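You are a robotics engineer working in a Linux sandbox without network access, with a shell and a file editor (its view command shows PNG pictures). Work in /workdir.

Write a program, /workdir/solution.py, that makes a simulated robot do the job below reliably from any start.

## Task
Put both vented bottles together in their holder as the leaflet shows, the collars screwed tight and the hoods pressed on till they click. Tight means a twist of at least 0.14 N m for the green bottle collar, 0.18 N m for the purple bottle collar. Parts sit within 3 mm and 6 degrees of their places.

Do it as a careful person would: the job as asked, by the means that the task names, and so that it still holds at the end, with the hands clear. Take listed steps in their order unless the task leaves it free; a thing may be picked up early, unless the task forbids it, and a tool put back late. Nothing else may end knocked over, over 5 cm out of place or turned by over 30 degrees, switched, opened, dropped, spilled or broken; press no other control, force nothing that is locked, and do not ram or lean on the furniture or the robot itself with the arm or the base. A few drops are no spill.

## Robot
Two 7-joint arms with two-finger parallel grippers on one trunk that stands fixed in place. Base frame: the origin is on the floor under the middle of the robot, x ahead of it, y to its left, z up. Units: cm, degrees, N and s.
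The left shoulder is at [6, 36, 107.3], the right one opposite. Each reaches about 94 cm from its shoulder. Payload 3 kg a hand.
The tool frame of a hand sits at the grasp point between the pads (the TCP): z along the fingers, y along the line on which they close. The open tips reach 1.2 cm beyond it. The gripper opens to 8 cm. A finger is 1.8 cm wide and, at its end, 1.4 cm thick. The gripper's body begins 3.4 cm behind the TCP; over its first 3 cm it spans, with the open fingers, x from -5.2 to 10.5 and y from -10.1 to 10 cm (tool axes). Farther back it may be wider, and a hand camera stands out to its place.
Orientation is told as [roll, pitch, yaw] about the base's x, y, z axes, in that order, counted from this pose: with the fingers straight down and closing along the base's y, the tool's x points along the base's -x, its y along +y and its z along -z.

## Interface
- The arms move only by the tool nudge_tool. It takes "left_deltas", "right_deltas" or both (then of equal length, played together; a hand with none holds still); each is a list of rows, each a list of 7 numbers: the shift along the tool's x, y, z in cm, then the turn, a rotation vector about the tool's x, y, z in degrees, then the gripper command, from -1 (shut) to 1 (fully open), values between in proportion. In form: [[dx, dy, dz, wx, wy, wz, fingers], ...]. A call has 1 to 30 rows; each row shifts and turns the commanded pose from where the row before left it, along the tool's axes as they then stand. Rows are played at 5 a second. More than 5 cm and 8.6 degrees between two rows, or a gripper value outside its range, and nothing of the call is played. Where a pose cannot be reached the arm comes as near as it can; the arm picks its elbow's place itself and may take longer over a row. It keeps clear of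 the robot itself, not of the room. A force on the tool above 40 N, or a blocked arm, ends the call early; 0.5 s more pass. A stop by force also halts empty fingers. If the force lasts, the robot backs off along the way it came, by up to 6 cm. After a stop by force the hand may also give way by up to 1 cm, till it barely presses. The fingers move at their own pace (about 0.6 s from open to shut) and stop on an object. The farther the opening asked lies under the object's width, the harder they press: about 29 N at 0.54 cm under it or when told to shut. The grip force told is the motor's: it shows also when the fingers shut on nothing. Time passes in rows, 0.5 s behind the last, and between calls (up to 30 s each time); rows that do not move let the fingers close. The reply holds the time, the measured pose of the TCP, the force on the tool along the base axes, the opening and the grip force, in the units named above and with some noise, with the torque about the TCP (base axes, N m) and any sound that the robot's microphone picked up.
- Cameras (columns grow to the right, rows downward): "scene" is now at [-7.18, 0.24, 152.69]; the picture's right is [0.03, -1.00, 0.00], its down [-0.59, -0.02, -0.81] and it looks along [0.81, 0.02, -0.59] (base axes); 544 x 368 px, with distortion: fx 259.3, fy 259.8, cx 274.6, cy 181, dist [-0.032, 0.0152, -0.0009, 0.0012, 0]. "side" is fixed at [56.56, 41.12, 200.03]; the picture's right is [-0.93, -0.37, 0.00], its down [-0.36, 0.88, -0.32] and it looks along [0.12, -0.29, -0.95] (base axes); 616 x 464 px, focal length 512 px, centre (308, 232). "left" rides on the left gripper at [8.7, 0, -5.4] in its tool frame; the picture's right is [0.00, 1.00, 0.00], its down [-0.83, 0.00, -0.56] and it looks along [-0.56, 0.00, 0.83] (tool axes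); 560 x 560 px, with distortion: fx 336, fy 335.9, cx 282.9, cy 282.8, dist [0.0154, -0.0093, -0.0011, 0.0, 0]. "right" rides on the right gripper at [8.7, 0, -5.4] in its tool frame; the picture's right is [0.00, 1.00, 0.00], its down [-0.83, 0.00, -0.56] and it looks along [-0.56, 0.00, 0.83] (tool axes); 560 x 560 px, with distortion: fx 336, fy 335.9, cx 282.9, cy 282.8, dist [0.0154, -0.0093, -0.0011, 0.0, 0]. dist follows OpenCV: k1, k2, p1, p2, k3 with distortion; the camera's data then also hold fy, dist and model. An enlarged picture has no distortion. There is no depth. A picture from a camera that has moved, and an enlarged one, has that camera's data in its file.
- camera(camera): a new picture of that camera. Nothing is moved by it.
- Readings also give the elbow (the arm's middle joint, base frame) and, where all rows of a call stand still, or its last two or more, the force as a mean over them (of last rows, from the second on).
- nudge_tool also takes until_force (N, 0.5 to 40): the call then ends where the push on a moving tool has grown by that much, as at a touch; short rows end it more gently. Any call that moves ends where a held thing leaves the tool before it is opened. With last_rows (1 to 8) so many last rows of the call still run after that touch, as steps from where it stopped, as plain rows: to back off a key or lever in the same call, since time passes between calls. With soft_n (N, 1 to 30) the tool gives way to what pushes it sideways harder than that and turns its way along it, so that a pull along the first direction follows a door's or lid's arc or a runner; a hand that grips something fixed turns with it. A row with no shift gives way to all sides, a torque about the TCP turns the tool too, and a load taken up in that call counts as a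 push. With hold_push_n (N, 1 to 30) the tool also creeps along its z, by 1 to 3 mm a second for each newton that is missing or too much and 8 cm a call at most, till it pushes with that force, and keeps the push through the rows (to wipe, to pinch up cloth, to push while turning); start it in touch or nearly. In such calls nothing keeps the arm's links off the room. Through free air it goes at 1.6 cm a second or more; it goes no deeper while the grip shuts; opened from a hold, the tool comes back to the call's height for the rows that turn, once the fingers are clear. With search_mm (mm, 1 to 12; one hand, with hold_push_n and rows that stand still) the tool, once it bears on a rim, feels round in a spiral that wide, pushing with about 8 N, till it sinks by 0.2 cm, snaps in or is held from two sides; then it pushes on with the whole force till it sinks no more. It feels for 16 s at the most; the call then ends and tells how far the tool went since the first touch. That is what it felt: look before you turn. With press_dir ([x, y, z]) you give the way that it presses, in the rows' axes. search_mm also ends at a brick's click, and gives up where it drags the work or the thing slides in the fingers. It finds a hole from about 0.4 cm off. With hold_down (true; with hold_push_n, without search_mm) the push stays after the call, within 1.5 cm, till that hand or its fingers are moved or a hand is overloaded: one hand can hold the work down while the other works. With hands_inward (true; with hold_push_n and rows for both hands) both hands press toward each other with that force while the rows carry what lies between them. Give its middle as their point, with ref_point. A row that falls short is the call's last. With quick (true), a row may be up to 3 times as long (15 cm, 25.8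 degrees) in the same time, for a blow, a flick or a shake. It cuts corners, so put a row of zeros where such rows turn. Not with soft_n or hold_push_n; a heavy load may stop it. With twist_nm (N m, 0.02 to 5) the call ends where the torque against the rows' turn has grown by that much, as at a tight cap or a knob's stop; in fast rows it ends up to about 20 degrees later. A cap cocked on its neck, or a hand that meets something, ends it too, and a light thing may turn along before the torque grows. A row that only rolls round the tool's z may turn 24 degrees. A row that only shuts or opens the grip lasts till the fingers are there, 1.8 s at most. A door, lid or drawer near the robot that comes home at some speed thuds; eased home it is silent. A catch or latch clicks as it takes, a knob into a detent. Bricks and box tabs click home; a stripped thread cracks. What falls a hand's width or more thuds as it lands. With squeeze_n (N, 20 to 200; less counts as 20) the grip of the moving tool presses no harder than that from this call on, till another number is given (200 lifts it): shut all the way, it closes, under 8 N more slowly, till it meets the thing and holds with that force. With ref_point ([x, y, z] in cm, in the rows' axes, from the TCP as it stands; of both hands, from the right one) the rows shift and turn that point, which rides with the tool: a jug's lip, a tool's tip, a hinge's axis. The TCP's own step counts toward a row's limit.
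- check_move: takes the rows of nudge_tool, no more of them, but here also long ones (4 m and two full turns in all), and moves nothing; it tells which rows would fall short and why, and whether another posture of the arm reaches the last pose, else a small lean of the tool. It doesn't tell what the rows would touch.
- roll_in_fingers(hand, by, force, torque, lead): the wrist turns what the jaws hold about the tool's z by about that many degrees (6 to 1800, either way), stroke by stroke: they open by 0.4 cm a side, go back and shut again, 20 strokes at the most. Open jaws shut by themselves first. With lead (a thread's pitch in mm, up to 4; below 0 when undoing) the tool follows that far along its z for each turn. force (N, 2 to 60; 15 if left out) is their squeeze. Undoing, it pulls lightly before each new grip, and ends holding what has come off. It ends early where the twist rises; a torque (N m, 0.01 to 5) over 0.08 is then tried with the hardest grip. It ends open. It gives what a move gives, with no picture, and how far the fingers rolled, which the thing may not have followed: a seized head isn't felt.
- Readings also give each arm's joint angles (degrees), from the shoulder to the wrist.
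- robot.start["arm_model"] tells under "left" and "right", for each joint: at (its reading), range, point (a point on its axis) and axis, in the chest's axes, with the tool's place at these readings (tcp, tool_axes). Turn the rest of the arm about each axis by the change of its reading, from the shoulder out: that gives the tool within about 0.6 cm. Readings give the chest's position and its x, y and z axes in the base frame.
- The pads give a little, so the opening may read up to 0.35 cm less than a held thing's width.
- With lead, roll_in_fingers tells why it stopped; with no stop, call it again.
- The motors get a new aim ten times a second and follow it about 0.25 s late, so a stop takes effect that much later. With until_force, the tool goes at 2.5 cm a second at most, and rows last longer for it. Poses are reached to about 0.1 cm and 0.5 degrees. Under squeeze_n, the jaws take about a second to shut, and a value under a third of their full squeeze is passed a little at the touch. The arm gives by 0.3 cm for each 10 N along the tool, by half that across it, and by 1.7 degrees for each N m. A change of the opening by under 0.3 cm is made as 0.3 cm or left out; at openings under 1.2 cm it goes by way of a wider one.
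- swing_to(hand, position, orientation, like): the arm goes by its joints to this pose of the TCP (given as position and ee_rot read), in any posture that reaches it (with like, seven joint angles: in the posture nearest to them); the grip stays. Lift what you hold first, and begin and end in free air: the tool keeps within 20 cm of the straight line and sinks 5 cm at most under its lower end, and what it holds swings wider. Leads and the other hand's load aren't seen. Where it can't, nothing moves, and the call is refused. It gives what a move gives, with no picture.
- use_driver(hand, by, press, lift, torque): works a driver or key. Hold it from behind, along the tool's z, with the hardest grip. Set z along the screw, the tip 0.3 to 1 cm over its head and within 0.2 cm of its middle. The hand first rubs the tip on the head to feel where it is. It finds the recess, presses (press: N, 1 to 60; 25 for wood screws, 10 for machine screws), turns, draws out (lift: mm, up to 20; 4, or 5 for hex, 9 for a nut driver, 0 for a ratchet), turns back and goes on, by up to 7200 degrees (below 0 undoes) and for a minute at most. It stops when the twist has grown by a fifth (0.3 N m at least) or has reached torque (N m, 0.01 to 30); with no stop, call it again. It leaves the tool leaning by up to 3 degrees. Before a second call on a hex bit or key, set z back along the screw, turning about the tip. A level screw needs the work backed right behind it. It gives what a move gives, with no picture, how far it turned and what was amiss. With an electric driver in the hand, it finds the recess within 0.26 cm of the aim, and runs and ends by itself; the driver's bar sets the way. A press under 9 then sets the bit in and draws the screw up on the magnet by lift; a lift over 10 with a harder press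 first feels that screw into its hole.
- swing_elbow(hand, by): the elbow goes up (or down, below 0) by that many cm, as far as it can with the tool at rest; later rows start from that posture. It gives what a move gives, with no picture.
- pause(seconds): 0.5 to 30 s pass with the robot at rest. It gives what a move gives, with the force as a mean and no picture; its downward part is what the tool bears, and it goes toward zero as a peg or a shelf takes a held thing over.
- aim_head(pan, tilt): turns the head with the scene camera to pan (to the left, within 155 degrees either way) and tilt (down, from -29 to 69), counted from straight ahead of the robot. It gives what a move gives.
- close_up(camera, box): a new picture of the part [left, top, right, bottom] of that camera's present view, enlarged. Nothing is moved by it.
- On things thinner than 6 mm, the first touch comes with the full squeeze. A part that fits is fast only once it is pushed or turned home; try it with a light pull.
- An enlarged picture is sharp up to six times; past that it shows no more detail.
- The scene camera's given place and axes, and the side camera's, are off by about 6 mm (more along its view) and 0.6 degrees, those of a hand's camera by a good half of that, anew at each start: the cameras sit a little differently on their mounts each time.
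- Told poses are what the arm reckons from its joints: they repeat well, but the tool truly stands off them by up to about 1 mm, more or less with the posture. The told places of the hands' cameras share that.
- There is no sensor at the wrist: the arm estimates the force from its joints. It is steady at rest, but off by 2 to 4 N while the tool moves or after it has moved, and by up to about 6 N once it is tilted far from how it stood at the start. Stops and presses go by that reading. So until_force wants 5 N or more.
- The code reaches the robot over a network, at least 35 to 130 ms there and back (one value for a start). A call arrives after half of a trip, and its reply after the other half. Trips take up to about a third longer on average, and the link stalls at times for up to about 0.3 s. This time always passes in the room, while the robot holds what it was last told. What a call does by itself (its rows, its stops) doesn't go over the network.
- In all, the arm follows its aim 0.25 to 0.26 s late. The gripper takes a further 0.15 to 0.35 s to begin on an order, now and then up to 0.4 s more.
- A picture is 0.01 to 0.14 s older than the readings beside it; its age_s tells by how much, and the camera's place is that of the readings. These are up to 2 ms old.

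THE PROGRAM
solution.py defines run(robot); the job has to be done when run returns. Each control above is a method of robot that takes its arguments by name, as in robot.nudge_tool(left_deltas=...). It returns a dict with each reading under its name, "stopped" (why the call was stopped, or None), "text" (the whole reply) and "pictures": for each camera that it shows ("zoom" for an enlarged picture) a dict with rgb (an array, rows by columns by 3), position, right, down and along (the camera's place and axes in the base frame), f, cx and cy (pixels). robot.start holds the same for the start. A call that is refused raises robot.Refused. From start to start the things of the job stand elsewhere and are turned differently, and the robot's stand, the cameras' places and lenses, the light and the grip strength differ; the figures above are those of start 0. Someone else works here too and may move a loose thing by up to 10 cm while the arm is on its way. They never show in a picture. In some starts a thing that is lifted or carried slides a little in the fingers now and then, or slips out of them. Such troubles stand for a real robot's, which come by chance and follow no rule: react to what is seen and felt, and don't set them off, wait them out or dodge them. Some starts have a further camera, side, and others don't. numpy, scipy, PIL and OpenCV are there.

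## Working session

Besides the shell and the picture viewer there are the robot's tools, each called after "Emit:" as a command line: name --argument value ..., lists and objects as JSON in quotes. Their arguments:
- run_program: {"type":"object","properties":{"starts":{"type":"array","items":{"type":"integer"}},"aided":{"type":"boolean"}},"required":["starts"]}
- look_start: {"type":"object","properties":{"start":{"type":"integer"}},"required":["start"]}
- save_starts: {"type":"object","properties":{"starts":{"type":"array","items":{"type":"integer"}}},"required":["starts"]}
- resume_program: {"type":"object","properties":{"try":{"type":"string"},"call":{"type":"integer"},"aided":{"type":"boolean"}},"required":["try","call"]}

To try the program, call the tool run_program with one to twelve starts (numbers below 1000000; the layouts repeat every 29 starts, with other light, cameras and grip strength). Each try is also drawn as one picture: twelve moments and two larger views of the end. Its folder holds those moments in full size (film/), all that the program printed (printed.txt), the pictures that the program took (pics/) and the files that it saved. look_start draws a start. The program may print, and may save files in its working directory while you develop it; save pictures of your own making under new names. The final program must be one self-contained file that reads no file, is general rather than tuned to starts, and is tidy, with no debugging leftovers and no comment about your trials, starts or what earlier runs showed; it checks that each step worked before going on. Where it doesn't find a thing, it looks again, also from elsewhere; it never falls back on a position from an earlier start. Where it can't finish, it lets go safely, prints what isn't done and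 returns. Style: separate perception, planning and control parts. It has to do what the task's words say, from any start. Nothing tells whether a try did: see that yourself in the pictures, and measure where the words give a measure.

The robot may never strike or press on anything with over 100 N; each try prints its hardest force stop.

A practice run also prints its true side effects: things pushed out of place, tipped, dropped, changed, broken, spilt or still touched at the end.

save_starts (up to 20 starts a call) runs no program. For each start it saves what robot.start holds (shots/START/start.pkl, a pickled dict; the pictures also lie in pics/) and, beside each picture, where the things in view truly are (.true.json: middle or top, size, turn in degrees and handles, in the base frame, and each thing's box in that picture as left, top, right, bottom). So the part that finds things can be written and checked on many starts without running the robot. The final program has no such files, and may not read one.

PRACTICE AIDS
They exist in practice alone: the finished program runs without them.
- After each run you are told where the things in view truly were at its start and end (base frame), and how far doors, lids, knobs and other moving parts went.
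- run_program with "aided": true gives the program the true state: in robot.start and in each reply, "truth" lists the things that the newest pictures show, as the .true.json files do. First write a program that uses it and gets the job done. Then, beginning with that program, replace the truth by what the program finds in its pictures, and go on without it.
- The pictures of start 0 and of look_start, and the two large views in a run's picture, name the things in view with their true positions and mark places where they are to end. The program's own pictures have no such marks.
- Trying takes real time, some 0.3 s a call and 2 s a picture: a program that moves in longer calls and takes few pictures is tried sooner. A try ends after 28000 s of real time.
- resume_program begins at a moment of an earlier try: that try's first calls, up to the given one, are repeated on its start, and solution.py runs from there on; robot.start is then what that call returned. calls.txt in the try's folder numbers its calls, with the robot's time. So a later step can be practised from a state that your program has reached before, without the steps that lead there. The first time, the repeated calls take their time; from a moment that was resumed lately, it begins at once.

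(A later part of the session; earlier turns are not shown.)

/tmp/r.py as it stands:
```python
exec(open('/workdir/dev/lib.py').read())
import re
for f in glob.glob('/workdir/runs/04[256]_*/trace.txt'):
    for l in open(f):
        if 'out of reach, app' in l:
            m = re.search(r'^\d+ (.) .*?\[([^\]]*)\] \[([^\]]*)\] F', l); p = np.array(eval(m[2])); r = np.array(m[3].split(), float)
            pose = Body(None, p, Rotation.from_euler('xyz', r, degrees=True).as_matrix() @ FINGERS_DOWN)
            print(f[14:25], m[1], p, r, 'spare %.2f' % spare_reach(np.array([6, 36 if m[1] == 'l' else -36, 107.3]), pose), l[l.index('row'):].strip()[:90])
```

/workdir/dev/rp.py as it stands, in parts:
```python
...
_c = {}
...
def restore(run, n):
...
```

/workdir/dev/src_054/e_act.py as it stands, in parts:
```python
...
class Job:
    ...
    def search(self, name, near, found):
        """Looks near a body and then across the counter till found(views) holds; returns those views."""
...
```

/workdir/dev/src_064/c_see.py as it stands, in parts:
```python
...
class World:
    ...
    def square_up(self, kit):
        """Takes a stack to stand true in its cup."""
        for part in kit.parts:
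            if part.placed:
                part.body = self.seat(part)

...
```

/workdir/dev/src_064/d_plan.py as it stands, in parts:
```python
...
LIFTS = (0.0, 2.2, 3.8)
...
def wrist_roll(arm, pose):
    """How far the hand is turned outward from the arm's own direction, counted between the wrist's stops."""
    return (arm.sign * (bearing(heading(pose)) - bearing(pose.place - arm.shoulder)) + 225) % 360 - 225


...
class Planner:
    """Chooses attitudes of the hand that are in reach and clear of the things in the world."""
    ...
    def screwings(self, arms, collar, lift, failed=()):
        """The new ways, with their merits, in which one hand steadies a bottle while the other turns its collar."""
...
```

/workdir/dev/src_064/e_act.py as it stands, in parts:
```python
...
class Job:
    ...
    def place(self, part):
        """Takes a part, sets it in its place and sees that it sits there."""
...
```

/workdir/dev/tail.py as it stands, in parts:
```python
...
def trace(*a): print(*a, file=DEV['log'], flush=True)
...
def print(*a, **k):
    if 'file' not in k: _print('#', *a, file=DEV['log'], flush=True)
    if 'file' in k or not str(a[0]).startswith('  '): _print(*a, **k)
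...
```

```bash
cd /workdir; cat src/d_plan.py
```

```text
# ----------------------------------------------------------------------------
# Planning
# ----------------------------------------------------------------------------

# The hand: its rest attitude, its camera, and the boxes that hold a finger (y from its pad) and its body.
FINGERS_DOWN = np.diag([-1.0, 1.0, -1.0])
CAMERA = np.array([8.7, 0.0, -5.4])
CAMERA_SIGHT = np.array([-0.56, 0.0, 0.83])
FINGERTIP = np.array([0.7, 0.0, 1.2])
FINGER_BOXES = [((-0.9, 0.9), (0, 1.4), (-0.8, 1.2)), ((-1.1, 1.1), (0.5, 2.8), (-3.4, -1.8))]
HAND_BOXES = [((-1.9, 1.9), (-10.1, 10.1), (-4.4, -3.4)), ((-3.2, 3.2), (-10.2, 10.2), (-9.0, -5.5)),
              ((-5.2, -3.0), (-1.5, 1.5), (-8.2, -4.6)), ((3.0, 9.6), (-1.4, 1.4), (-7.5, -4.8)),
              ((9.6, 10.7), (-1.4, 1.4), (-7.5, -6.6)), ((-4.5, 4.5), (-3.0, 3.0), (-17.0, -10.0))]

# The attitudes tried for taking, for low grips and for turning, and the wrist's range.
YAWS = np.arange(-85, 101, 5)
LEANS = (5, 10, 15, 20, 25, 30, 35)
LOW_LEANS = np.arange(-50, 36, 5)
TURNING_LEANS = (0, 3, 5, 7, 9, 10, 12, 15, 20)
WRIST_ROLLS = (-200, 112)

# How much wider than a part the fingers open, and how far the tool stays above a surface.
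ROOM = 1.1
LOWEST_GRIP = 1.62

# What makes room for two hands at a bottle: raising it in its cup, and drawing and turning the holder.
LIFTS = (0.0, 2.2, 3.8)
DRAWS = (0.0, 1.0, 2.0, 3.0, 4.0)
HANDY_YAW = 103
MOST_TURN = 22

Screwing = namedtuple("Screwing", "steady held turner axes angle lift")


def attitude(yaw, lean):
    """Tool axes with the fingers leaning outward by lean, in the direction yaw."""
    return Rotation.from_euler("yz", [-lean, yaw], degrees=True).as_matrix() @ FINGERS_DOWN


def tool_at(pad, axes):
    """The tool's pose with the middle of its pads at a point."""
    return Body(None, pad - axes @ PAD, axes)


def heading(pose):
    """The level direction in which a leaning hand points."""
    return unit(np.cross(pose.axes[:, 1], UP))


def slant(pose, body):
    """The lean that a hand at this pose would have if the body that it holds stood upright."""
    x, _, z = body.axis @ pose.axes
    return float(np.degrees(np.arctan2(-x, -z)))


def goes_straight_in(pose, body):
    """Whether a body held at this pose can be set in its place without a new grip."""
    return 0 < slant(pose, body) < LEANS[-1] + 3


def handiness(pose, body):
    """A merit for how nearly a hand that holds a body at this pose can stand it up."""
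    least_tilt = np.abs(slant(pose, body) - LOW_LEANS).min()
    return np.interp(least_tilt, (0, 30, 36, 95, 125), (7, 4, 0, 0, -6)) + 4 * goes_straight_in(pose, body)


def wrist_roll(arm, pose):
    """How far the hand is turned outward from the arm's own direction, counted between the wrist's stops."""
    return (arm.sign * (bearing(heading(pose)) - bearing(pose.place - arm.shoulder)) + 225) % 360 - 225


def unwound(arm, first, last):
    """The way between two poses on which the wrist keeps off its stops."""
    rolls = [wrist_roll(arm, pose) for pose in (first, last)]
    place = (first.place + last.place) / 2
    halfway = Body(None, place, attitude(bearing(place - arm.shoulder) + arm.sign * np.mean(rolls), 0))
    return [first, halfway, last] if np.ptp(rolls) > 150 else [first, last]


def backed(pose, distance):
    return shifted(pose, -distance * heading(pose))


def beside(bottle, height, axes):
    """The pose at which the fingertips just reach round a bottle at this height."""
    return backed(Body(None, [*bottle.at(height - bottle.place[2])[:2], height], axes), 0.8)


def stepped(poses, step):
    """The straight ways between poses, cut into steps of at most this length and 8 degrees."""
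    way = [poses[0]]
    for first, last in pairwise(poses):
        shift, turn = last.place - first.place, Rotation.from_matrix(first.axes.T @ last.axes).as_rotvec()
        count = int(max(np.linalg.norm(shift) / step, np.degrees(np.linalg.norm(turn)) / 8)) + 1
        way += [Body(None, first.place + share * shift, first.axes @ turned(share * turn))
                for share in np.arange(1, count + 1) / count]
    return way


def rows_along(poses):
    """The shifts and turns, in the tool's axes, that lead from each pose to the next."""
    return [[*first.local(last.place), *Rotation.from_matrix(first.axes.T @ last.axes).as_rotvec(degrees=True)]
            for first, last in pairwise(poses)]


def way_back(way, pose, goal):
    """The way back out from a pose on a way in to a goal."""
    gone = np.linalg.norm(pose.place - goal.place)
    return [passed for passed in way[:0:-1] if np.linalg.norm(passed.place - goal.place) > gone] + [way[0]]


def raised_to(pose, height):
    return shifted(pose, max(height - pose.place[2], 0) * UP)


def box_points(x, y, z, step=1.2):
    """Points over a box."""
    axes = [np.linspace(low, high, 2 + int((high - low) / step)) for low, high in (x, y, z)]
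    points = np.stack(np.meshgrid(*axes), -1).reshape(-1, 3)
    return points[np.any((points == points.min(0)) | (points == points.max(0)), 1)]


def hand_boxes(opening):
    """The boxes that hold the fingers and the rest of the hand, as ranges along the tool's axes."""
    fingers = [(x, tuple(sorted(side * (opening / 2 + edge) for edge in y)), z)
               for x, y, z in FINGER_BOXES for side in (1, -1)]
    return fingers + HAND_BOXES


def hand_points(opening):
    """Points over the hand, in tool axes."""
    return np.vstack([box_points(*box, step=1.8 if box[2][0] < -4 else 0.8) for box in hand_boxes(opening)])


def hand_distances(points, pose, opening):
    """How far points lie from a hand at this pose."""
    local = pose.local(points)
    ranges = np.array(hand_boxes(opening))
    return np.min([np.linalg.norm(local - np.clip(local, *box.T), axis=-1) for box in ranges], 0)


def outside(sideways, above):
    """Distance from a solid, given the distances beyond its side and above its top."""
    return np.hypot(np.maximum(sideways, 0), np.maximum(above, 0)) + np.minimum(np.maximum(sideways, above), 0)


def distances(points, body):
    """How far points lie from a body."""
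    local = body.local(points)
    found = []
    for piece in body.shape.pieces:
        if isinstance(piece, Plate):
            beyond = piece.beyond(local)
            found += [outside(np.abs(beyond + 0.25) - 0.3, local[..., 2] - piece.height + 0.1),
                      outside(beyond, local[..., 2] - RACK_FLOOR)]
        else:
            q = local - piece.at
            found.append(outside(np.hypot(q[..., 0], q[..., 1]) - np.interp(q[..., 2], piece.levels, piece.girths),
                                 np.maximum(q[..., 2] - piece.height, -q[..., 2])))
    return np.min(found, 0)


def spare_reach(shoulder, pose):
    """How much farther the arm could stretch at this pose of the tool."""
    way = pose.place - 20.7 * pose.axis - shoulder
    along = way @ pose.axis
    return 71.9 - np.hypot(along, np.linalg.norm(way - along * pose.axis) - 8.8)


def in_reach(shoulder, pose):
    """The pose, with the fingers leaning away from the shoulder as far as the reach asks."""
    pivot = unit(np.cross(pose.place - shoulder, UP))
    for lean in range(0, 31, 2):
        leaning = pose.swung(turned(np.radians(lean) * pivot), pose.place)
        if spare_reach(shoulder, leaning) > 0.7:
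            break
    return leaning


class Planner:
    """Chooses attitudes of the hand that are in reach and clear of the things in the world."""

    def __init__(self, world):
        self.world = world

    def resting_pose(self, arm):
        return Body(None, [48, 38 * arm.sign, self.world.counter + 27], attitude(0, 15))

    def room(self, points, obstacles):
        """For each set of points, how far it keeps from the counter and the obstacles."""
        return np.min([points[..., 2] - self.world.counter] + [distances(points, body) for body in obstacles], (0, 2))

    def trespass(self, points):
        """For each set of points, how far it reaches in among the leaflet and the other things behind the work."""
        rears = [points[..., 0] - WORK_AREA[0][1] + 3]
        for rack in self.world.racks:
            local = rack.local(points)
            rears.append(np.where(np.abs(local[..., 0]) < 20, local[..., 1] - rack.shape.radius, 0))
        return np.maximum(np.max(rears - (points[..., 2] - self.world.counter) / 2.5, (0, 2)), 0)

    def merits(self, arm, poses, opening, obstacles, rise=0.0):
        """How good each pose is, if the hand has to rise this far from it; it can't be used where this is below 0."""
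        points = np.array([pose.world(hand_points(opening)) for pose in poses])
        room, trespass = self.room(points, obstacles), self.trespass(points)
        reach = np.array([spare_reach(arm.shoulder, shifted(pose, rise * UP)) for pose in poses])
        roll = np.array([wrist_roll(arm, pose) for pose in poses])
        comfort = np.minimum(room, 0.5) * 4 + np.minimum(room, 2.0) + np.minimum(reach, 3.0) / 2 - np.abs(roll) / 100
        usable = (room > 0.1) & (trespass < 2.0) & (reach > 0.7) & (roll > WRIST_ROLLS[0]) & (roll < WRIST_ROLLS[1])
        return np.where(usable, np.maximum(comfort + 3 - trespass, 0.01), -1.0)

    def grips(self, arm, part, body, lean, touched):
        """For every yaw, the pose that holds a part standing as body does, and its merit."""
        tip = swing(UP, body.axis)
        poses = [tool_at(body.at(part.hold), tip @ attitude(yaw, lean)) for yaw in YAWS]
        return poses, self.merits(arm, poses, part.width + ROOM, self.world.bodies(*touched), part.clear + 1.0)

    def pick(self, arms, part):
        """The arm and the pose, if there are any, with which to take a standing part and set it in its place."""
        world, best = self.world, (0.0, None, None)
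        under = world.stack(part.kit) if world.is_near_seat(part) else []
        for arm in arms:
            for lean in LEANS:
                poses, at_pick = self.grips(arm, part, part.body, lean, [part.body, *under])
                _, at_seat = self.grips(arm, part, world.seat(part), lean, [part.body, *world.stack(part.kit)])
                if min(at_pick.max(), at_seat.max()) > 0:
                    merit = at_pick.max() + at_seat.max() - abs(lean - 20) / 25
                    merit += 3 * (arm.shoulder[1] * (part.body.place[1] - world.holder.place[1]) > 0)
                    best = max(best, (merit, arm, poses[at_pick.argmax()]), key=itemgetter(0))
        return best[1:]

    def put(self, arm, part, goal, touched):
        """The pose that brings a held part to stand as goal does."""
        upright = swing(part.body.axis, goal.axis) @ arm.pose.axes
        turns = np.radians(YAWS - bearing(-upright[:, 0]))
        poses = [self.bring(arm.pose, part, goal, turned(turn * goal.axis) @ upright) for turn in turns]
        merits = self.merits(arm, poses, part.width + ROOM, self.world.bodies(part.body, *touched), part.clear)
        if merits.max() < 0:
            raise Trouble(f"the {part.name} can't be set down as it is held")
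        return poses[merits.argmax()]

    @staticmethod
    def bring(tool, part, goal, axes):
        """The pose near these axes that brings a held part to stand as goal does."""
        turn = axes @ tool.axes.T
        turn = swing(turn @ part.body.axis, goal.axis) @ turn
        return Body(None, goal.place + turn @ (tool.place - part.body.place), turn @ tool.axes)

    def low_grip(self, point, axes):
        """The pose with these axes that grips at a point, or as near as keeps the fingertips off the surface."""
        return raised_to(tool_at(point, axes), self.world.floor(point) + LOWEST_GRIP)

    def odd_grips(self, arms, part):
        """The ways, with their merits, to take a fallen or hemmed-in part; the more nearly from its top the better."""
        body, hull = part.body, part.body.hull()
        across = [turned(np.radians(roll) * body.axis) @ attitude(bearing(body.axis) + flip, lean)
                  for roll in range(0, 360, 15) for flip in (0, 180) for lean in LOW_LEANS]
        from_above = [axes for axes in across if axes[2, 2] < -0.5 and abs(axes[2, 1]) < 0.3]
        for arm, (hold, width) in product(arms, part.grips):
            poses = [self.low_grip(body.at(hold), axes) for axes in from_above]
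            for pose, merit in zip(poses, self.merits(arm, poses, width + ROOM, self.world.bodies(body), 3.0)):
                if merit > 0 and hand_distances(hull, pose, width + 0.3).min() > 0:
                    yield merit + (hold == part.grips[0][0]) * handiness(pose, body), arm, pose, (hold, width)

    def rack_poses(self, arm, part, lean):
        """The poses with this lean at which a held part rests on a free place of the arm's rack, and its body."""
        world = self.world
        racks = [rack for rack in world.racks if rack.place[1] * arm.sign > 0]
        for spot in (spot for rack in racks for spot in rack.world(grid(7.5, 5, 0, step=2.5))):
            for yaw in range(0, 360, 20):
                pose = tool_at(spot, attitude(yaw, lean))
                body = part.body.carried(arm.pose, pose)
                rested = world.rested(body)
                if self.room((rested.hull() + 0.6 * UP)[None], world.bodies(part.body))[0] > 0.4:
                    yield raised_to(shifted(pose, rested.place - body.place), world.floor(spot) + LOWEST_GRIP), rested

    def lay_downs(self, arm, part):
        """The poses, with their merits, at which to let go of an oddly held part: upright, or else handier to take."""
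        others, hold = self.world.bodies(part.body), part.grips[0][0]
        neighbours = np.array([other.middle for other in others if other.shape.radius < 4])
        tilts = np.abs(slant(arm.pose, part.body) - LOW_LEANS)
        goals = (0, FALLEN[part.kind][0]) if tilts.min() < RIGHTS_ITSELF[part.kind] else FALLEN[part.kind][:1]
        for goal in goals:
            for pose, body in self.rack_poses(arm, part, LOW_LEANS[np.abs(tilts - goal).argmin()]):
                again = self.low_grip(body.at(hold), attitude(bearing(body.axis), -45) if goal else attitude(0, 20))
                now, then = self.merits(arm, [pose, again], part.width + ROOM, others, 3.0)
                apart = np.linalg.norm((neighbours - body.middle)[:, :2], axis=1).min()
                inside = -min(rack.beyond(body.middle) for rack in self.world.racks)
                if now > 0:
                    yield now + then + min(apart, 9) / 2 + min(inside, 6) - goal / 10, arm, pose

    def turning_grips(self, arm, collar, lean, lift):
        """For every yaw, the pose that holds a collar on its raised bottle, and its merit."""
        kit = collar.kit
        poses = [tool_at(kit.turning_point() + lift * UP, attitude(yaw, lean)) for yaw in YAWS]
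        obstacles = self.world.bodies(*self.world.stack(kit))
        return poses, self.merits(arm, poses, collar.width + ROOM, obstacles, max(2.2 - lift, 0))

    @staticmethod
    def best_stroke(poses, merits):
        """Of the clockwise strokes through these poses, the best one's merit, first pose and angle."""
        best = (0.0, None, 0)
        for first in np.flatnonzero(merits > 0):
            for last in range(max(first - 16, 0), first - 2):
                angle = YAWS[first] - YAWS[last]
                worst = merits[last:first + 1].min()
                if worst > 0 and worst + np.log(angle) > best[0]:
                    best = (worst + np.log(angle), poses[first], angle)
        return best

    def steadying_grips(self, arm, kit, lift):
        """The poses, with their merits, that hold a kit's raised bottle from the front."""
        bottle, stack, grips = kit.bottle.body, self.world.stack(kit), []
        obstacles = self.world.bodies(*stack) + [shifted(body, lift * UP) for body in stack]
        opening = 2 * (bottle.shape.radius + ROOM)
        height = self.world.counter + min(CUP_FLOOR + lift + bottle.shape.height - 2.9, 9.7)
        for yaw in range(-45, 66, 5):
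            if arm.sign * (yaw - bearing(bottle.place - arm.shoulder)) > 57:
                continue
            for lean in (74, 69, 65):
                pose = beside(bottle, height, attitude(yaw, lean))
                merit = self.merits(arm, [backed(pose, back) for back in (0, 3, 6, 9)], opening, obstacles).min()
                if merit > 0:
                    grips.append((merit, pose))
                    break
        return grips

    def ways_in(self, arm, held, opening):
        """The clear ways by which a level hand comes from its resting pose to just before this one."""
        near, hand = shifted(backed(held, 9), 0.7 * UP), hand_points(opening)
        for length, aside in ((18, 40), (18, 60), (18, 20), (18, 0), (12, 60)):
            outer = shifted(near, length * yawed(-aside * arm.sign) @ [-1, 0, 0.05])
            way = [self.resting_pose(arm), outer, near]
            points = np.array([pose.world(hand) for pose in stepped(way, 2.5)])
            if self.room(points, self.world.bodies()).min() > 0.3:
                yield [*way, backed(held, 5)]

    def screwings(self, arms, collar, lift, failed=()):
        """The new ways, with their merits, in which one hand steadies a bottle while the other turns its collar."""
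        kit, hand = collar.kit, hand_points(collar.width + ROOM)
        for steady, turner in (arms, arms[::-1]):
            shunned = [heading(plan.held) for plan in failed if plan.steady is steady and plan.lift == lift]
            holds = [(merit, held) for merit, held in self.steadying_grips(steady, kit, lift)
                     if all(angle_between(heading(held), way) > 7 for way in shunned)]
            for lean in TURNING_LEANS:
                poses, merits = self.turning_grips(turner, collar, lean, lift)
                points = np.array([pose.world(hand) for pose in poses])[merits > 0]
                for held_merit, held in holds if len(points) else ():
                    room = np.zeros(len(poses))
                    room[merits > 0] = hand_distances(points, held, 2 * kit.bottle.shape.radius).min(1)
                    merit, first, angle = self.best_stroke(poses, (room > 0.5) * (merits + 3 * np.minimum(room, 1.2)))
                    if merit > 0:
                        yield merit + held_merit, Screwing(steady, held, turner, first.axes, angle, lift)

    def screwing(self, arms, collar, failed):
        """The best way to tighten a collar; its bottle is raised in the cup only if the hands need the room."""
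        for lift in LIFTS:
            if options := list(self.screwings(arms, collar, lift, failed)):
                return max(options, key=itemgetter(0))[1]
        if failed:
            return failed[0]
        raise Trouble(f"the hands have no room to tighten the {collar.name}")

    def leaves_room(self, arms, holder):
        """Whether, with the holder there or a little farther off, the short bottle could be tightened as it stands."""
        future = World()
        future.counter, future.holder = self.world.counter, shifted(holder, 0.6 * AHEAD)
        while not (part := future.next_part()).placed:
            part.body, part.placed = future.seat(part), True
        return any(Planner(future).screwings(arms, part, 0.0))

    def holder_place(self, arms):
        """Where the holder should stand: where it is, or drawn a little nearer with its narrow cup leading."""
        holder, others = self.world.holder, self.world.bodies(self.world.holder)
        yaw = bearing(holder.axes[:, 0])
        axes = yawed(np.clip(np.sign(yaw) * HANDY_YAW - yaw, -MOST_TURN, MOST_TURN)) @ holder.axes
        rim = HOLDER.pieces[0].hulls()[0]
        nearer = [Body(HOLDER, holder.place - draw * AHEAD, axes) for draw in DRAWS]
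        free = [place for place in nearer if all(distances(place.world(rim), body).min() > 0.6 for body in others)]
        places = [holder, *free]
        return next((place for place in places if self.leaves_room(arms, place)), places[-1])

    def cup_grip(self, arms, goal):
        """The arm and the pose with which to take the holder by its narrow cup and set it as goal stands."""
        holder, options = self.world.holder, []
        obstacles = self.world.bodies()
        for arm in arms:
            for lean in LEANS:
                poses = [tool_at(holder.world(CUP_HOLD), attitude(yaw, lean)) for yaw in YAWS]
                at_goal = [pose.carried(holder, goal) for pose in poses]
                merits = np.minimum(self.merits(arm, poses, CUP_WIDTH + ROOM, obstacles, 4.0),
                                    self.merits(arm, at_goal, CUP_WIDTH + ROOM, self.world.bodies(holder), 4.0))
                if merits.max() > 0:
                    options.append((merits.max() - abs(lean - 15) / 25 + arm.working, arm, poses[merits.argmax()]))
        if not options:
            raise Trouble("no hand can take the holder")
        return max(options, key=itemgetter(0))[1:]

    def pressing(self, arms, hood):
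        """The arm and the pose at which its shut fingertips touch the top of a hood."""
        top, options = hood.body.at(hood.shape.height), []
        obstacles = self.world.bodies(*self.world.stack(hood.kit))
        for arm in arms:
            for lean in LEANS:
                poses = [Body(None, top - axes @ FINGERTIP, axes) for axes in (attitude(yaw, lean) for yaw in YAWS)]
                merits = self.merits(arm, [shifted(pose, -UP) for pose in poses], 0.0, obstacles)
                if merits.max() > 0:
                    options.append((merits.max() - lean / 15 + 2 * arm.working, arm, poses[merits.argmax()]))
        if not options:
            raise Trouble(f"no hand can press the {hood.name}")
        return max(options, key=itemgetter(0))[1:]

    def viewpoint(self, arm, target, yaw, lean, distance, lowest):
        """A pose in reach, no lower than lowest, from which the hand's camera faces a point."""
        for more in range(0, 40, 5):
            axes = attitude(yaw, lean + more)
            sight = axes @ CAMERA_SIGHT
            place = target - distance * sight - axes @ CAMERA
            pose = raised_to(Body(None, place, axes), lowest)
            if spare_reach(arm.shoulder, pose) > 1.5:
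                return pose
        raise Trouble("a place to look from is out of reach")
```

```bash
cd /workdir; cat src/a_head.py; sed -n 215,365p src/b_model.py; cat dev/rp.py
```

```text
"""Assembles two vented baby bottles in their twin holder.

Perception fits models of the parts to pictures from the hand cameras.
Planning picks hand attitudes that are in reach and clear of everything seen.
Control carries out the leaflet's steps and checks each before the next.
Units: cm, degrees, N; base frame unless said otherwise.
"""
import copy
from collections import Counter, namedtuple
from contextlib import contextmanager, suppress
from itertools import pairwise, product
from operator import itemgetter

import cv2
import numpy as np
from scipy import ndimage
from scipy.spatial.transform import Rotation

AHEAD = np.array([1.0, 0.0, 0.0])
UP = np.array([0.0, 0.0, 1.0])


def unit(v):
    return v / (np.linalg.norm(v, axis=-1, keepdims=True) + 1e-12)


def turned(rotvec):
    """Rotation matrix of a rotation vector in radians."""
    return Rotation.from_rotvec(rotvec).as_matrix()


def yawed(degrees):
    return turned(np.radians(degrees) * UP)


def angle_between(a, b):
    return float(np.degrees(np.arccos(np.clip(unit(a) @ unit(b), -1, 1))))


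def bearing(v):
    return float(np.degrees(np.arctan2(v[1], v[0])))


def swing(a, b):
    """The least rotation that turns direction a into direction b."""
    return turned(unit(np.cross(a, b + [1e-7, 2e-7, 0])) * np.radians(angle_between(a, b)))


class Trouble(Exception):
    """Something did not go as planned."""


    def at(self, height):
        """The point on the axis at this height above the foot."""
        return self.place + height * self.axis

    def local(self, points):
        return (points - self.place) @ np.linalg.inv(self.axes).T

    def world(self, points):
        return self.place + points @ self.axes.T

    def hull(self):
        """Points round the body's first piece."""
        return self.world(self.shape.pieces[0].hulls()[:, :48].reshape(-1, 3))

    def beyond(self, point):
        """How far a point lies outside the plate on which this body stands."""
        return self.shape.pieces[0].beyond(self.local(point))

    def carried(self, source, target):
        """This body after the motion that takes the pose source to the pose target."""
        turn = Rotation.from_matrix(target.axes @ source.axes.T).as_matrix()
        return Body(self.shape, target.place + turn @ (self.place - source.place), turn @ self.axes)

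    def swung(self, turn, pivot):
        return Body(self.shape, pivot + turn @ (self.place - pivot), turn @ self.axes)

    def reshaped(self, shape, across=UP, share=1.0):
        """A round body of this shape in the same place, squashed along across to this share of its width."""
        squash = np.eye(3) - (1 - share) * np.outer(across, across)
        return Body(shape, self.place, squash @ swing(UP, self.axis))

    def hides(self, points, eye):
        points, eye = self.local(points), self.local(eye)
        return np.any([piece.hides(points, eye) for piece in self.shape.pieces], 0)


def shifted(body, shift):
    return Body(body.shape, body.place + shift, body.axes)


def bottle_shape(neck, height, colour):
    body = neck + 0.6
    profile = [(0, 0), (body - 0.2, 0), (body, 0.2), (body + 0.03, height - 3.83), (body + 0.04, height - 3.13),
               (neck, height - 1.9), (neck, height), (0, height)]
    return Shape([Piece(profile)], colour + " band", (height - 4.0, body), band=(3, 4))


def vent_shape(neck, length, tube):
    """The vent, with its tube or, where that is hidden, without."""
    knob = neck - 1.05
    stem = [(0, 0), (0.38, 0), (0.38, length - 2.4)] if tube else [(0, length - 2.4)]
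    head = [(neck - 0.72, length - 2.4), (neck - 0.38, length - 1.9), (neck - 0.38, length - 1.5), (neck, length - 1.5),
            (neck, length - 1.3), (knob, length - 1.3), (knob, length - 0.25), (knob - 0.2, length), (0, length)]
    return Shape([Piece(stem + head)], "blue", (length - 1.3, neck))


def teat_shape(neck):
    profile = [(0, 0), (neck, 0), (neck, 0.25), (neck - 0.55, 0.25), (neck - 0.55, 1.5), (neck - 0.85, 2.0),
               (0.6, 2.5), (0.52, 3.0), (0.62, 3.5), (0.5, 3.9), (0, 4.1)]
    return Shape([Piece(profile)], "tan", (1.2, neck))


def collar_shape(neck, colour):
    profile = [(neck + 0.15, 0), (neck + 0.5, 0), (neck + 0.5, 1.6), (neck + 0.15, 1.6), (neck + 0.15, 2.1),
               (neck + 0.05, 2.2), (neck - 0.46, 2.2), (neck - 0.46, 1.6), (neck + 0.1, 1.55)]
    return Shape([Piece(profile)], colour, (1.2, neck + 0.5))


def hood_shape(neck, colour):
    profile = [(0, 0), (neck + 0.48, 0), (neck + 0.48, 2.17), (neck - 0.21, 4.16), (neck - 0.61, 4.46), (0, 4.46)]
    return Shape([Piece(profile)], "pale " + colour, (2.2, neck + 0.5))


def holder_shape():
    cups = [Piece([(bore, CUP_FLOOR + 0.05), (bore + 0.58, CUP_FLOOR + 0.05), (bore + 0.58, 3.59), (bore + 0.19, 3.64),
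                   (bore, 3.2)], at=(along, 0)) for bore, along in ((2.9, -CUP_APART / 2), (2.4, CUP_APART / 2))]
    return Shape([Plate(18.95, 8.32, 2.6, 0.75, 0.05), *cups], "tan", (1.8, 6.0))


HOLDER = holder_shape()


def rack_shape(post_at, post_height):
    post = Piece([(0, RACK_FLOOR), (0.82, RACK_FLOOR), (0.82, post_height), (0, post_height)], at=post_at)
    return Shape([Plate(24.95, 17.0, 1.5, 1.15, 0.2), post], "slate", (0.5, 9.0))


class Part:
    """One part of a kit and how it is handled.

    A grip is a height above the part's foot and the part's width there. hold and width are
    the grip in use: the first, or another where a fallen part can't be taken by that.
    seat is the height of its foot above the bottle's when set on, and clear how far it
    has to rise from there to be free. body is where it was last seen, sureness how
    clearly it was found there, home where it was last taken from and taken with which pose.
    """

    def __init__(self, kit, kind, shape, grips, seat, clear, held_shape=None):
        self.kit, self.kind, self.shape, self.held_shape = kit, kind, shape, held_shape or shape
        self.grips, self.seat, self.clear = grips, seat, clear
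        self.hold, self.width = grips[0]
        self.name = f"{kit.colour} {kind}"
        self.body = self.home = self.taken = None
        self.sureness = 0.0
        self.placed = self.fastened = False
        self.turned = 0.0

    @property
    def needs_fastening(self):
        return self.kind in ("collar", "hood")

    @property
    def done(self):
        return self.placed and (self.fastened or not self.needs_fastening)

    def mislay(self):
        """Forgets where the part is and how it was gripped."""
        self.body, self.placed, self.fastened = None, False, False
        self.hold, self.width = self.grips[0]


class Kit:
    """The parts of one bottle, in the leaflet's order, and their rack."""

    def __init__(self, colour, neck, height, tight, cup, post_at):
        self.colour, self.tight, self.cup = colour, tight, np.array([cup, 0, CUP_FLOOR])
        length = height - 1.9
        self.bottle = Part(self, "bottle", bottle_shape(neck, height, colour),
                           [(height - 0.7, 2 * neck), (height / 2, 2 * neck + 1.2)], 0.0, 2.9)
        self.vent = Part(self, "vent", vent_shape(neck, length, False),
                         [(length + 0.1, 2 * neck - 2.1), (length - 3.8, 0.76), (length - 5.8, 0.76)],
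                         3.4, height - 3.4, vent_shape(neck, length, True))
        self.teat = Part(self, "teat", teat_shape(neck), [(1.65, 2 * neck - 1.1), (0.15, 2 * neck)], height + 0.2, 1.3)
        self.collar = Part(self, "collar", collar_shape(neck, colour), [(1.85, 2 * neck + 1.0)], height - 0.7, 4.8)
        self.hood = Part(self, "hood", hood_shape(neck, colour), [(1.8, 2 * neck + 0.96)], height + 0.5, 3.6)
        self.parts = [self.bottle, self.vent, self.teat, self.collar, self.hood]
        self.rack_shape = rack_shape(post_at, height - 3.4)
        self.rack = None
        self.tried = []

    def turning_point(self):
        """Where the pads hold the collar to turn it, with the palm just clear of the teat."""
        return self.bottle.body.at(self.bottle.shape.height + 0.85)


def make_kits():
    """The short bottle comes first at each step, since the tall one would stand in the hand's way."""
    return [Kit("purple", 1.7, 10.5, 0.18, cup=CUP_APART / 2, post_at=(8.5, 4.5)),
            Kit("green", 2.2, 13.5, 0.14, cup=-CUP_APART / 2, post_at=(-8.5, 4.5))]


exec(open('/workdir/dev/lib.py').read())
TRUE_NAMES = {'green bottle': 'tall vented bottle', 'green vent': 'wide vent tube', 'green teat': 'wide latex teat', 'green collar': 'green bottle collar', 'green hood': 'green teat hood',
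              'purple bottle': 'short vented bottle', 'purple vent': 'narrow vent tube', 'purple teat': 'narrow latex teat', 'purple collar': 'purple bottle collar', 'purple hood': 'purple teat hood'}
_c = {}
def looks(run):
    if run not in _c: _c[run] = pickle.load(open(glob.glob(f'/workdir/runs/{run}*/looks.pkl')[0], 'rb'))
    return _c[run]
def restore(run, n):
    L = looks(run)[n]; st = L['state']; w = World(); w.counter = st['counter']
    f = lambda sh, b: None if b is None else Body(sh, *b)
    w.holder = f(HOLDER, st['holder'])
    for k, r in zip(w.kits, st['racks']): k.rack = f(k.rack_shape, r)
    for p, (b, placed, held, seat, *_) in zip(w.parts, st['parts']): p.body = f(p.held_shape if held else p.shape, b); p.placed = placed; p.turned = seat if seat > 30 else 0
    pic = dict(L['cam'], rgb=cv2.imdecode(L['rgb'], 1)); m = Mount(pic); a = st['arms'][L['side'] == 'right']; m.offset, m.white = a[0].copy(), a[1]
    v = View(pic, m, (Body(None, *L['hand'][:2]), L['hand'][2])); v.load = None if a[3] is None else w.parts[a[3]]; v.truth = L['truth']
    return w, v, {p.name: p for p in w.parts}
def err(v, p):
    t = v.truth[TRUE_NAMES[p.name]]; return '%s err %s tilt %.1f/%g' % (p.name, p.body.at(p.shape.height/2)-t['centre'], p.body.tilt, t['tilt'])
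def pic(w, v, bodies=None, k=1.5, found=False):
    O = [Outline(b, v, w.bodies(b)) for b in (w.bodies() if bodies is None else bodies)]
    return draw(v, O, k)
if __name__ == '__main__' and len(sys.argv) > 2 and sys.argv[0].endswith('rp.py'):
    ims = []
    for n in sys.argv[3:]:
        w, v, P = restore(sys.argv[1], int(n)); im = pic(w, v); cv2.putText(im, n, (5, 30), 0, 1, (255, 0, 0), 2); ims.append(im)
    save(ims, min(len(ims), 3 if int(sys.argv[2]) > 450 else 4), int(sys.argv[2]))
```

```bash
cd /workdir; python - <<'E'
import glob,re,collections,numpy as np
rows=collections.defaultdict(list)
for f in sorted(glob.glob('runs/0[456]*_start*/trace.txt')):
    r=int(f[5:8])
    if r<54: continue
    L=open(f).read().split('\n'); seq=0; last=None
    for i,l in enumerate(L):
        m=re.match(r'\s+(see_again|see_held|see_collar|see_stack|see_holder|see_seated) (?:(\w+) (\w+) )?(True|False).* q ([\d.]+)',l)
        if m:
            k=(m[1],m[3] or '')
            if m[1]=='see_again':
                seq=seq+1 if last==m[2]+m[3] else 0; last=m[2]+m[3]
                k=k+(min(seq,2),)
            rows[k].append((float(m[5]),m[4]=='True',f[5:-10],i+1))
        if l.startswith('# Trouble'): last=None
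for k in sorted(rows):
    q=np.array([r[0] for r in rows[k] if r[1]]); fq=sorted(r[0] for r in rows[k] if not r[1] and r[0]>0.15)
    print(k,len(q),'low',np.sort(q)[:5],'p5 %.2f med %.2f'%(np.percentile(q,5),np.median(q)),'| false',sum(not r[1] for r in rows[k]),fq[-8:])
E
```

```text
('see_again', 'bottle', 0) 92 low [0.63 0.72 0.73 0.74 0.74] p5 0.75 med 0.79 | false 0 []
('see_again', 'bottle', 1) 91 low [0.74 0.75 0.75 0.75 0.75] p5 0.76 med 0.81 | false 0 []
('see_again', 'bottle', 2) 91 low [0.77 0.77 0.77 0.78 0.78] p5 0.79 med 0.83 | false 0 []
('see_again', 'collar', 0) 79 low [0.73 0.74 0.76 0.76 0.78] p5 0.78 med 0.84 | false 1 [0.39]
('see_again', 'collar', 1) 73 low [0.53 0.55 0.55 0.55 0.55] p5 0.55 med 0.86 | false 5 []
('see_again', 'collar', 2) 65 low [0.54 0.59 0.61 0.61 0.62] p5 0.61 med 0.75 | false 8 [0.33, 0.35, 0.35, 0.37, 0.37, 0.37, 0.38, 0.38]
('see_again', 'hood', 0) 66 low [0.57 0.64 0.71 0.74 0.75] p5 0.74 med 0.90 | false 3 [0.16, 0.18, 0.35]
('see_again', 'hood', 1) 62 low [0.86 0.87 0.88 0.88 0.88] p5 0.88 med 0.93 | false 3 [0.31, 0.37]
('see_again', 'hood', 2) 62 low [0.74 0.75 0.77 0.78 0.81] p5 0.78 med 0.86 | false 0 []
('see_again', 'teat', 0) 114 low [0.61 0.62 0.62 0.62 0.63] p5 0.66 med 0.81 | false 0 []
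('see_again', 'teat', 1) 106 low [0.69 0.73 0.73 0.75 0.77] p5 0.80 med 0.88 | false 7 [0.37, 0.37, 0.38, 0.38, 0.4]
('see_again', 'teat', 2) 266 low [0.44 0.47 0.61 0.63 0.65] p5 0.76 med 0.86 | false 0 []
('see_again', 'vent', 0) 107 low [0.49 0.55 0.58 0.64 0.65] p5 0.67 med 0.86 | false 0 []
('see_again', 'vent', 1) 104 low [0.58 0.66 0.69 0.71 0.72] p5 0.74 med 0.86 | false 0 []
('see_again', 'vent', 2) 101 low [0.4  0.51 0.6  0.63 0.64] p5 0.66 med 0.77 | false 2 [0.39, 0.4]
('see_collar', '') 216 low [0.58 0.61 0.61 0.64 0.64] p5 0.66 med 0.79 | false 0 []
('see_held', 'bottle') 177 low [0.73 0.73 0.74 0.75 0.75] p5 0.77 med 0.82 | false 0 []
('see_held', 'collar') 154 low [0.65 0.66 0.67 0.67 0.68] p5 0.70 med 0.85 | false 0 []
('see_held', 'hood') 108 low [0.62 0.63 0.64 0.72 0.73] p5 0.74 med 0.80 | false 0 []
('see_held', 'teat') 167 low [0.43 0.53 0.57 0.61 0.61] p5 0.64 med 0.78 | false 0 []
('see_held', 'vent') 143 low [0.68 0.69 0.69 0.7  0.7 ] p5 0.71 med 0.82 | false 0 []
('see_holder', '') 565 low [0.36 0.47 0.49 0.49 0.51] p5 0.58 med 0.66 | false 48 [0.59, 0.59, 0.59, 0.59, 0.6, 0.6, 0.6, 0.6]
('see_seated', 'bottle') 205 low [0.63 0.65 0.66 0.66 0.66] p5 0.68 med 0.74 | false 18 []
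('see_seated', 'collar') 129 low [0.38 0.39 0.45 0.45 0.66] p5 0.69 med 0.80 | false 32 []
('see_seated', 'hood') 106 low [0.53 0.57 0.58 0.59 0.6 ] p5 0.61 med 0.73 | false 14 [0.2, 0.21, 0.21, 0.21, 0.24, 0.27, 0.27, 0.28]
('see_seated', 'teat') 109 low [0.34 0.68 0.69 0.7  0.71] p5 0.71 med 0.86 | false 117 [0.17, 0.17, 0.31, 0.34, 0.38, 0.39]
('see_seated', 'vent') 141 low [0.49 0.51 0.57 0.57 0.58] p5 0.65 med 0.87 | false 85 []
('see_stack', '') 1256 low [0.32 0.57 0.57 0.57 0.58] p5 0.63 med 0.73 | false 8 [0.23]
```

```bash
cd /workdir; python - <<'E'
import glob,re
seen=set()
for f in sorted(glob.glob('runs/0[456]*_start*/trace.txt')):
    r=int(f[5:8])
    if r<50: continue
    L=open(f).read().split('\n')
    for i,l in enumerate(L):
        if l.startswith('# plan'):
            out='?'; pos=''; js=''
            for m in L[i+1:]:
                if "'squeeze_n': 40" in m and not js and m.split()[1]==l.split()[2][0]: js=m.split(' j ')[1][:30]; pos=re.search(r'\[(.*?)\]',m)[1]
                if m.startswith('# Trouble'): out=m[10:]; break
                if 'see_seated' in m and 'collar' in m: out='ok'; break
            p=l.split()
            if (p[2]=='right' and int(p[3])>5) or out!='ok': print(f[5:-10],l[7:],pos,'j',js,out)
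E
sed -n 464,500p runs/065_start22/trace.txt | cut -c1-170
```

```text
050_start43 right 30 turn 55 lean 5 45 2.2 67.44, -1.05, 100.61 j -78 -73 98 115 161 39 -94  ok
050_start71 right 55 turn 80 lean 0 45 0.0 70.05, -0.49, 99.43 j -39 84 77 100 -118 9 33  ok
050_start71 right 5 turn 40 lean 0 75 0.0  j   the green collar is not where it was
050_start72 right 35 turn 60 lean 5 50 2.2 67.6, -1.29, 100.76 j -86 -48 109 115 158 38 -119  ok
054_start95 right 40 turn 65 lean 0 35 2.2 70.05, -1.29, 100.67 j 7 25 22 105 156 23 -170  ok
063_start120 right 35 turn 60 lean 0 40 0.0 73.37, -0.83, 99.46 j -36 80 79 99 -147 26 73  ok
063_start124 right 40 turn 65 lean 0 25 0.0 69.86, -1.24, 99.47 j -89 -55 108 111 147 44 -107  ok
063_start127 right 45 turn 70 lean 0 40 0.0 71.0, -2.32, 99.44 j 12 26 15 103 136 20 -151  ok
065_start21 right 10 turn 45 lean 0 75 0.0 70.45, 5.96, 100.8 j -22 64 74 105 -150 61 104  ok
065_start22 right 35 turn 60 lean 0 45 0.0  j   a pose was out of reach
065_start22 right 25 turn 50 lean 0 30 0.0  j   the right hand met something
065_start22 right 15 turn 40 lean 0 20 0.0 72.8, 0.64, 99.47 j -86 -84 99 96 140 20 -59   the right hand met something
# Trouble: the right hand met something
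305 l 4  [73.44, 0.96, 112.47] [-2. -1. 40.] F [-0.6, 0.2, -0.9] Tz 0.04 w 5.49 0.2 j -129 -57 115 41 51 97 53 
306 l 5  [63.72, 2.7, 114.19] [  0. -10.  15.] F [-1.1, 0.9, 1.2] Tz 0.19 w 5.49 0.0 j -90 -41 99 88 36 76 24 
307 camera {'camera': 'left'}
308 l 7  [65.99, 10.67, 115.46] [  0.  -5. -25.] F [0.2, 0.6, -1.4] Tz 0.06 w 5.49 0.0 j -99 -31 106 88 32 77 -20 
309 camera {'camera': 'left'}
     see_holder False err [-0.2   0.23  0.06] tilt 0.0/0 q 0.31 0.3s
     find_holder False err [-0.2   0.23  0.06] tilt 0.0/0 q 0.00 2.4s
310 l 7  [63.71, 8.66, 114.26] [  0. -10.  15.] F [-1.6, 0.6, 0.1] Tz 0.16 w 5.49 0.0 j -86 -38 94 95 35 73 18 
311 camera {'camera': 'left'}
312 l 7  [65.96, 16.66, 115.35] [  0.  -5. -25.] F [-1.7, 0.0, -0.6] Tz 0.09 w 5.49 0.1 j -98 -27 102 94 29 75 -25 
313 camera {'camera': 'left'}
     see_holder False err [-0.2   0.23  0.06] tilt 0.0/0 q 0.44 0.4s
     find_holder False err [-0.2   0.23  0.06] tilt 0.0/0 q 0.23 3.4s
314 l 9  [48.04, 37.99, 118.15] [ -0. -15.   0.] F [-1.0, 0.7, 1.1] Tz 0.06 w 5.49 0.1 j -54 -46 39 137 35 70 -31 
315 r 13  [63.67, -8.71, 114.26] [  0. -10. -15.] F [0.2, -0.6, -2.0] Tz -0.06 w 6.89 0.1 j -87 -55 82 94 53 83 9 
316 camera {'camera': 'right'}
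317 r 7  [65.95, -16.72, 115.32] [ 0. -5. 25.] F [0.1, 0.7, -1.4] Tz -0.02 w 6.89 0.0 j -96 -43 89 92 46 84 -34 
318 camera {'camera': 'right'}
     see_holder False err [-0.2   0.23  0.06] tilt 0.0/0 q 0.60 0.3s
     find_holder True err [0.08 0.1  0.08] tilt 0.0/0 q 0.10 2.2s
     see_stack True err [0.12 0.05 0.18] tilt 0.5/0 q 0.72 0.0s
     sits purple collar True [ 0.05  0.02 -0.05] tilt 0.5 q 0.79 0.0s
     see_seated purple collar True err [0.11 0.07 0.07] tilt 0.1/0 yaw -14 bottle -66 z 101.4 q 0.79 0.1s
     see_stack False err [ 0.1  -0.05  0.11] tilt 0.0/0 q 0.00 0.0s
     see_seated green teat False err [-0.1   0.05  0.11] tilt 0.0/0 yaw 147 bottle -106 z 105.5 q 0.00 0.0s
     see_stack True err [0.44 0.36 0.03] tilt 0.9/0 q 0.79 0.0s
     sits green teat True [ 0.17 -0.08  0.04] tilt 1.6 q 0.34 0.0s
     see_seated green teat True err [0.31 0.45 0.07] tilt 0.8/0 yaw 147 bottle -106 z 105.5 q 0.34 0.1s
# plan left 25 turn 50 lean 0 30 0.0
319 r 6  [73.82, 0.83, 112.35] [-2. -5. 50.] F [-1.0, 1.1, -1.3] Tz 0.02 w 5.49 0.1 j -125 -58 112 44 53 92 -36 
320 camera {'camera': 'right'}
     see_collar True err [-0.04  0.12  0.04] tilt 0.0/0 yaw -14 bottle -66 z 101.4 q 0.76 0.1s
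321 r 6 {'until_force': 10} [73.74, 0.89, 105.82] [ 0. -0. 50.] F [-0.5, 0.6, -1.4] Tz 0.05 w 5.49 0.0 j -127 -62 114 43 54 94 -36 
322 r 1 {'until_force': 10} [73.74, 0.77, 105.67] [-0.  0. 50.] F [0.3, 0.4, -0.6] Tz 0.03 w 5.49 0.0 j -127 -63 114 43 54 94 -36 
323 camera {'camera': 'right'}
     see_collar True err [-0.03  0.11  0.04] tilt 0.0/0 yaw -14 bottle -66 z 101.4 q 0.77 0.1s
```

```bash
cd /workdir; cat dev/lib.py | head -30; cat dev/resume.py; cat > dev/y1.py <<'E'
import sys; sys.argv=['x']
exec(open('/workdir/dev/rp.py').read())
import re
class FA:
    def __init__(s,side): s.side=side; s.sign=1 if side=='left' else -1; s.shoulder=np.array([6,36*s.sign,107.3])
arms=[FA('left'),FA('right')]
for f in sorted(glob.glob('runs/06[035]_start*/trace.txt')):
    run=f[5:-10]; L=open(f).read().split('\n'); n=None; done=False
    for l in L:
        m=re.match(r'(\d+) camera',l)
        if m and not done: n=int(m[1])
        if l.startswith('# plan'): done=True; chosen=l; break
    if not done: continue
    w,v,P=restore(run,n); c=P['purple collar']; c.placed=True; w.square_up(c.kit); pl=Planner(w)
    out=[]
    for lift in LIFTS[:2]:
        O=list(pl.screwings(arms,c,lift))
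        for side in ('left','right'):
            o=[x for x in O if x[1].steady.side==side]
            if o:
                m,p=max(o,key=itemgetter(0)); out.append('%s%.0f m%.1f roll %.0f a%d'%(side[0],lift,m,wrist_roll(p.steady,p.held),p.angle))
    print(run,np.round(c.body.place[:2],1),chosen[7:],'|',' ; '.join(out)); _c.clear()
E
python dev/y1.py
```

```text
import sys, glob, os
sys.path.insert(0, '/workdir/dev')
from data import *
for f in sorted(glob.glob('/workdir/src/[a-d]_*.py')): exec(compile(open(f).read(), f, 'exec'))
np.set_printoptions(precision=2, suppress=True, linewidth=170)
def draw(view, outlines, k=2, box=None):
    im = cv2.resize(view.rgb, None, fx=k, fy=k, interpolation=cv2.INTER_CUBIC)
    for o in outlines:
        for p, b, w in zip(o.pixels(), o.border, o.weights):
            cv2.circle(im, tuple(np.round(((p+0.5)*k-0.5)*8).astype(int)), 8, (255, 0, 0) if b else (255, 255, 0), -1, cv2.LINE_AA, 3)
    cs, _ = cv2.findContours(cv2.resize(view.blind, None, fx=k, fy=k, interpolation=0), cv2.RETR_LIST, cv2.CHAIN_APPROX_SIMPLE)
    cv2.drawContours(im, cs, -1, (0, 255, 255), 1)
    if box is not None: im = im[int(box[1]*k):int(box[3]*k), int(box[0]*k):int(box[2]*k)]
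    return im[::-1, ::-1].copy() if view.hand is not None else im
def save(ims, n, size=None, name='s'):
    from sheet import sheet
    cv2.imwrite(f'/workdir/dev/out/{name}.png', sheet(ims, n, size)[:, :, ::-1])
NAMES = {'left': dict(bottle='tall vented bottle', vent='wide vent tube', teat='wide latex teat', collar='green bottle collar', hood='green teat hood', rack='tall bottle rack'),
         'right': dict(bottle='short vented bottle', vent='narrow vent tube', teat='narrow latex teat', collar='purple bottle collar', hood='purple teat hood', rack='short bottle rack')}
def true_body(shape, t):
    return Body(shape, [*t['centre'][:2], t['foot_top_z'][0]], yawed(t['yaw']))
"""python dev/resume.py RUN N [python code run before the work]: builds solution.py to go on from look N of RUN."""
import sys, pickle, glob, base64, os
L = pickle.load(open(glob.glob(f'/workdir/runs/{sys.argv[1]}*/looks.pkl')[0], 'rb'))[int(sys.argv[2])]
blob = base64.b64encode(pickle.dumps((L['state'], L['side'], L['hand']))).decode()
open('/workdir/dev/r.py', 'w').write('''

def _run(robot):
    st, side, hand = pickle.loads(__import__('base64').b64decode(%r))
    r = robot.pause(seconds=0.5)
    grey = dict(rgb=np.full((40, 40, 3), 100) + np.arange(40)[:, None, None])
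    robot.start = dict(r, pictures=dict(left=grey, right=grey), arm_model=dict(left=dict(point=[[6, 36, 0]]), right=dict(point=[[6, -36, 0]])))
    job = Job(robot); w = job.world; w.counter = st['counter']
    f = lambda sh, b: None if b is None else Body(sh, *b)
    w.holder = f(HOLDER, st['holder'])
    for k, b in zip(w.kits, st['racks']): k.rack = f(k.rack_shape, b)
    for p, (b, placed, held, seat, *fast) in zip(w.parts, st['parts']):
        p.body = f(p.held_shape if held else p.shape, b); p.placed = placed; p.turned = seat if len(fast) and seat > 30 else 0; p.fastened = bool(fast and fast[0]); p.sureness = 0.6
    for a, s in zip(job.arms, st['arms']):
        a.mount.offset, a.mount.white, a.fingers = s[0].copy(), s[1], s[2]; a.load = None if s[3] is None else w.parts[s[3]]; a.working = a.side == side; a.calibrated = True
    P = {p.name: p for p in w.parts}; L, R = job.arms; arm = job.arms[side == 'right']
    %s
    job.work(); job.stand_back(); _print('undone', [p.name for p in w.parts if not p.done])
''' % (blob, '\n    '.join(sys.argv[3:])))
os.system('/workdir/dev/mk.sh dev/r.py')
063_start116 [75.3 -3.4] left 25 turn 50 lean 0 15 0.0 | l0 m18.6 roll 55 a15 ; l2 m22.3 roll 55 a30 ; r2 m20.0 roll 20 a15
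063_start117 [74.8 -2.5] left 25 turn 50 lean 0 30 0.0 | l0 m19.3 roll 55 a30 ; l2 m22.6 roll 55 a40 ; r2 m20.7 roll -4 a20
063_start118 [72.6 -2.1] left 25 turn 50 lean 0 25 0.0 | l0 m20.0 roll 55 a25 ; r0 m19.5 roll -18 a50 ; l2 m22.5 roll 55 a40 ; r2 m22.0 roll 2 a40
063_start119 [75.1 -3.4] left 25 turn 50 lean 0 25 0.0 | l0 m19.2 roll 55 a25 ; l2 m22.4 roll 55 a40 ; r2 m19.7 roll 31 a15
063_start120 [73.8 -0.4] right 35 turn 60 lean 0 40 0.0 | l0 m19.5 roll 54 a25 ; r0 m19.6 roll -7 a40 ; l2 m22.7 roll 54 a45 ; r2 m22.1 roll -2 a40
063_start121 [74.3 -2.3] left 25 turn 50 lean 0 20 0.0 | l0 m19.1 roll 55 a20 ; l2 m22.4 roll 55 a35 ; r2 m20.8 roll 6 a20
063_start122 [74.5 -2.7] left 25 turn 50 lean 0 30 0.0 | l0 m19.6 roll 55 a30 ; l2 m22.6 roll 55 a45 ; r2 m21.0 roll -4 a25
063_start123 [73.4 -1. ] left 25 turn 50 lean 0 30 0.0 | l0 m19.6 roll 54 a30 ; r0 m19.4 roll -13 a50 ; l2 m22.6 roll 54 a40 ; r2 m22.0 roll 2 a40
063_start124 [70.6 -0.7] right 40 turn 65 lean 0 25 0.0 | l0 m18.9 roll 55 a15 ; r0 m19.7 roll -11 a25 ; l2 m22.1 roll 55 a25 ; r2 m22.3 roll -11 a45
063_start125 [74.5 -2.3] left 25 turn 50 lean 0 30 0.0 | l0 m19.5 roll 55 a30 ; l2 m22.6 roll 55 a40 ; r2 m21.0 roll 11 a30
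063_start126 [71.1 -6.2] left 20 turn 45 lean 0 15 0.0 | l0 m19.2 roll 53 a15 ; l2 m22.2 roll 53 a30 ; r2 m21.2 roll -0 a35
063_start127 [71.5 -1.8] right 45 turn 70 lean 0 40 0.0 | l0 m19.8 roll 55 a20 ; r0 m19.8 roll -18 a40 ; l2 m22.4 roll 55 a35 ; r2 m22.2 roll -7 a45
065_start21 [72.8 -4. ] left 25 turn 50 lean 0 15 0.0 | l0 m18.6 roll 56 a15 ; l2 m22.1 roll 56 a25 ; r2 m21.0 roll 16 a15
065_start22 [73.4  0.9] right 35 turn 60 lean 0 45 0.0 | l0 m19.3 roll 53 a30 ; r0 m20.0 roll -6 a45 ; l2 m22.6 roll 48 a40 ; r2 m22.5 roll 4 a45
065_start25 [74.7 -5.6] left 25 turn 50 lean 0 35 0.0 | l0 m20.4 roll 57 a35 ; l2 m22.8 roll 57 a55 ; r2 m19.2 roll 4 a20
```

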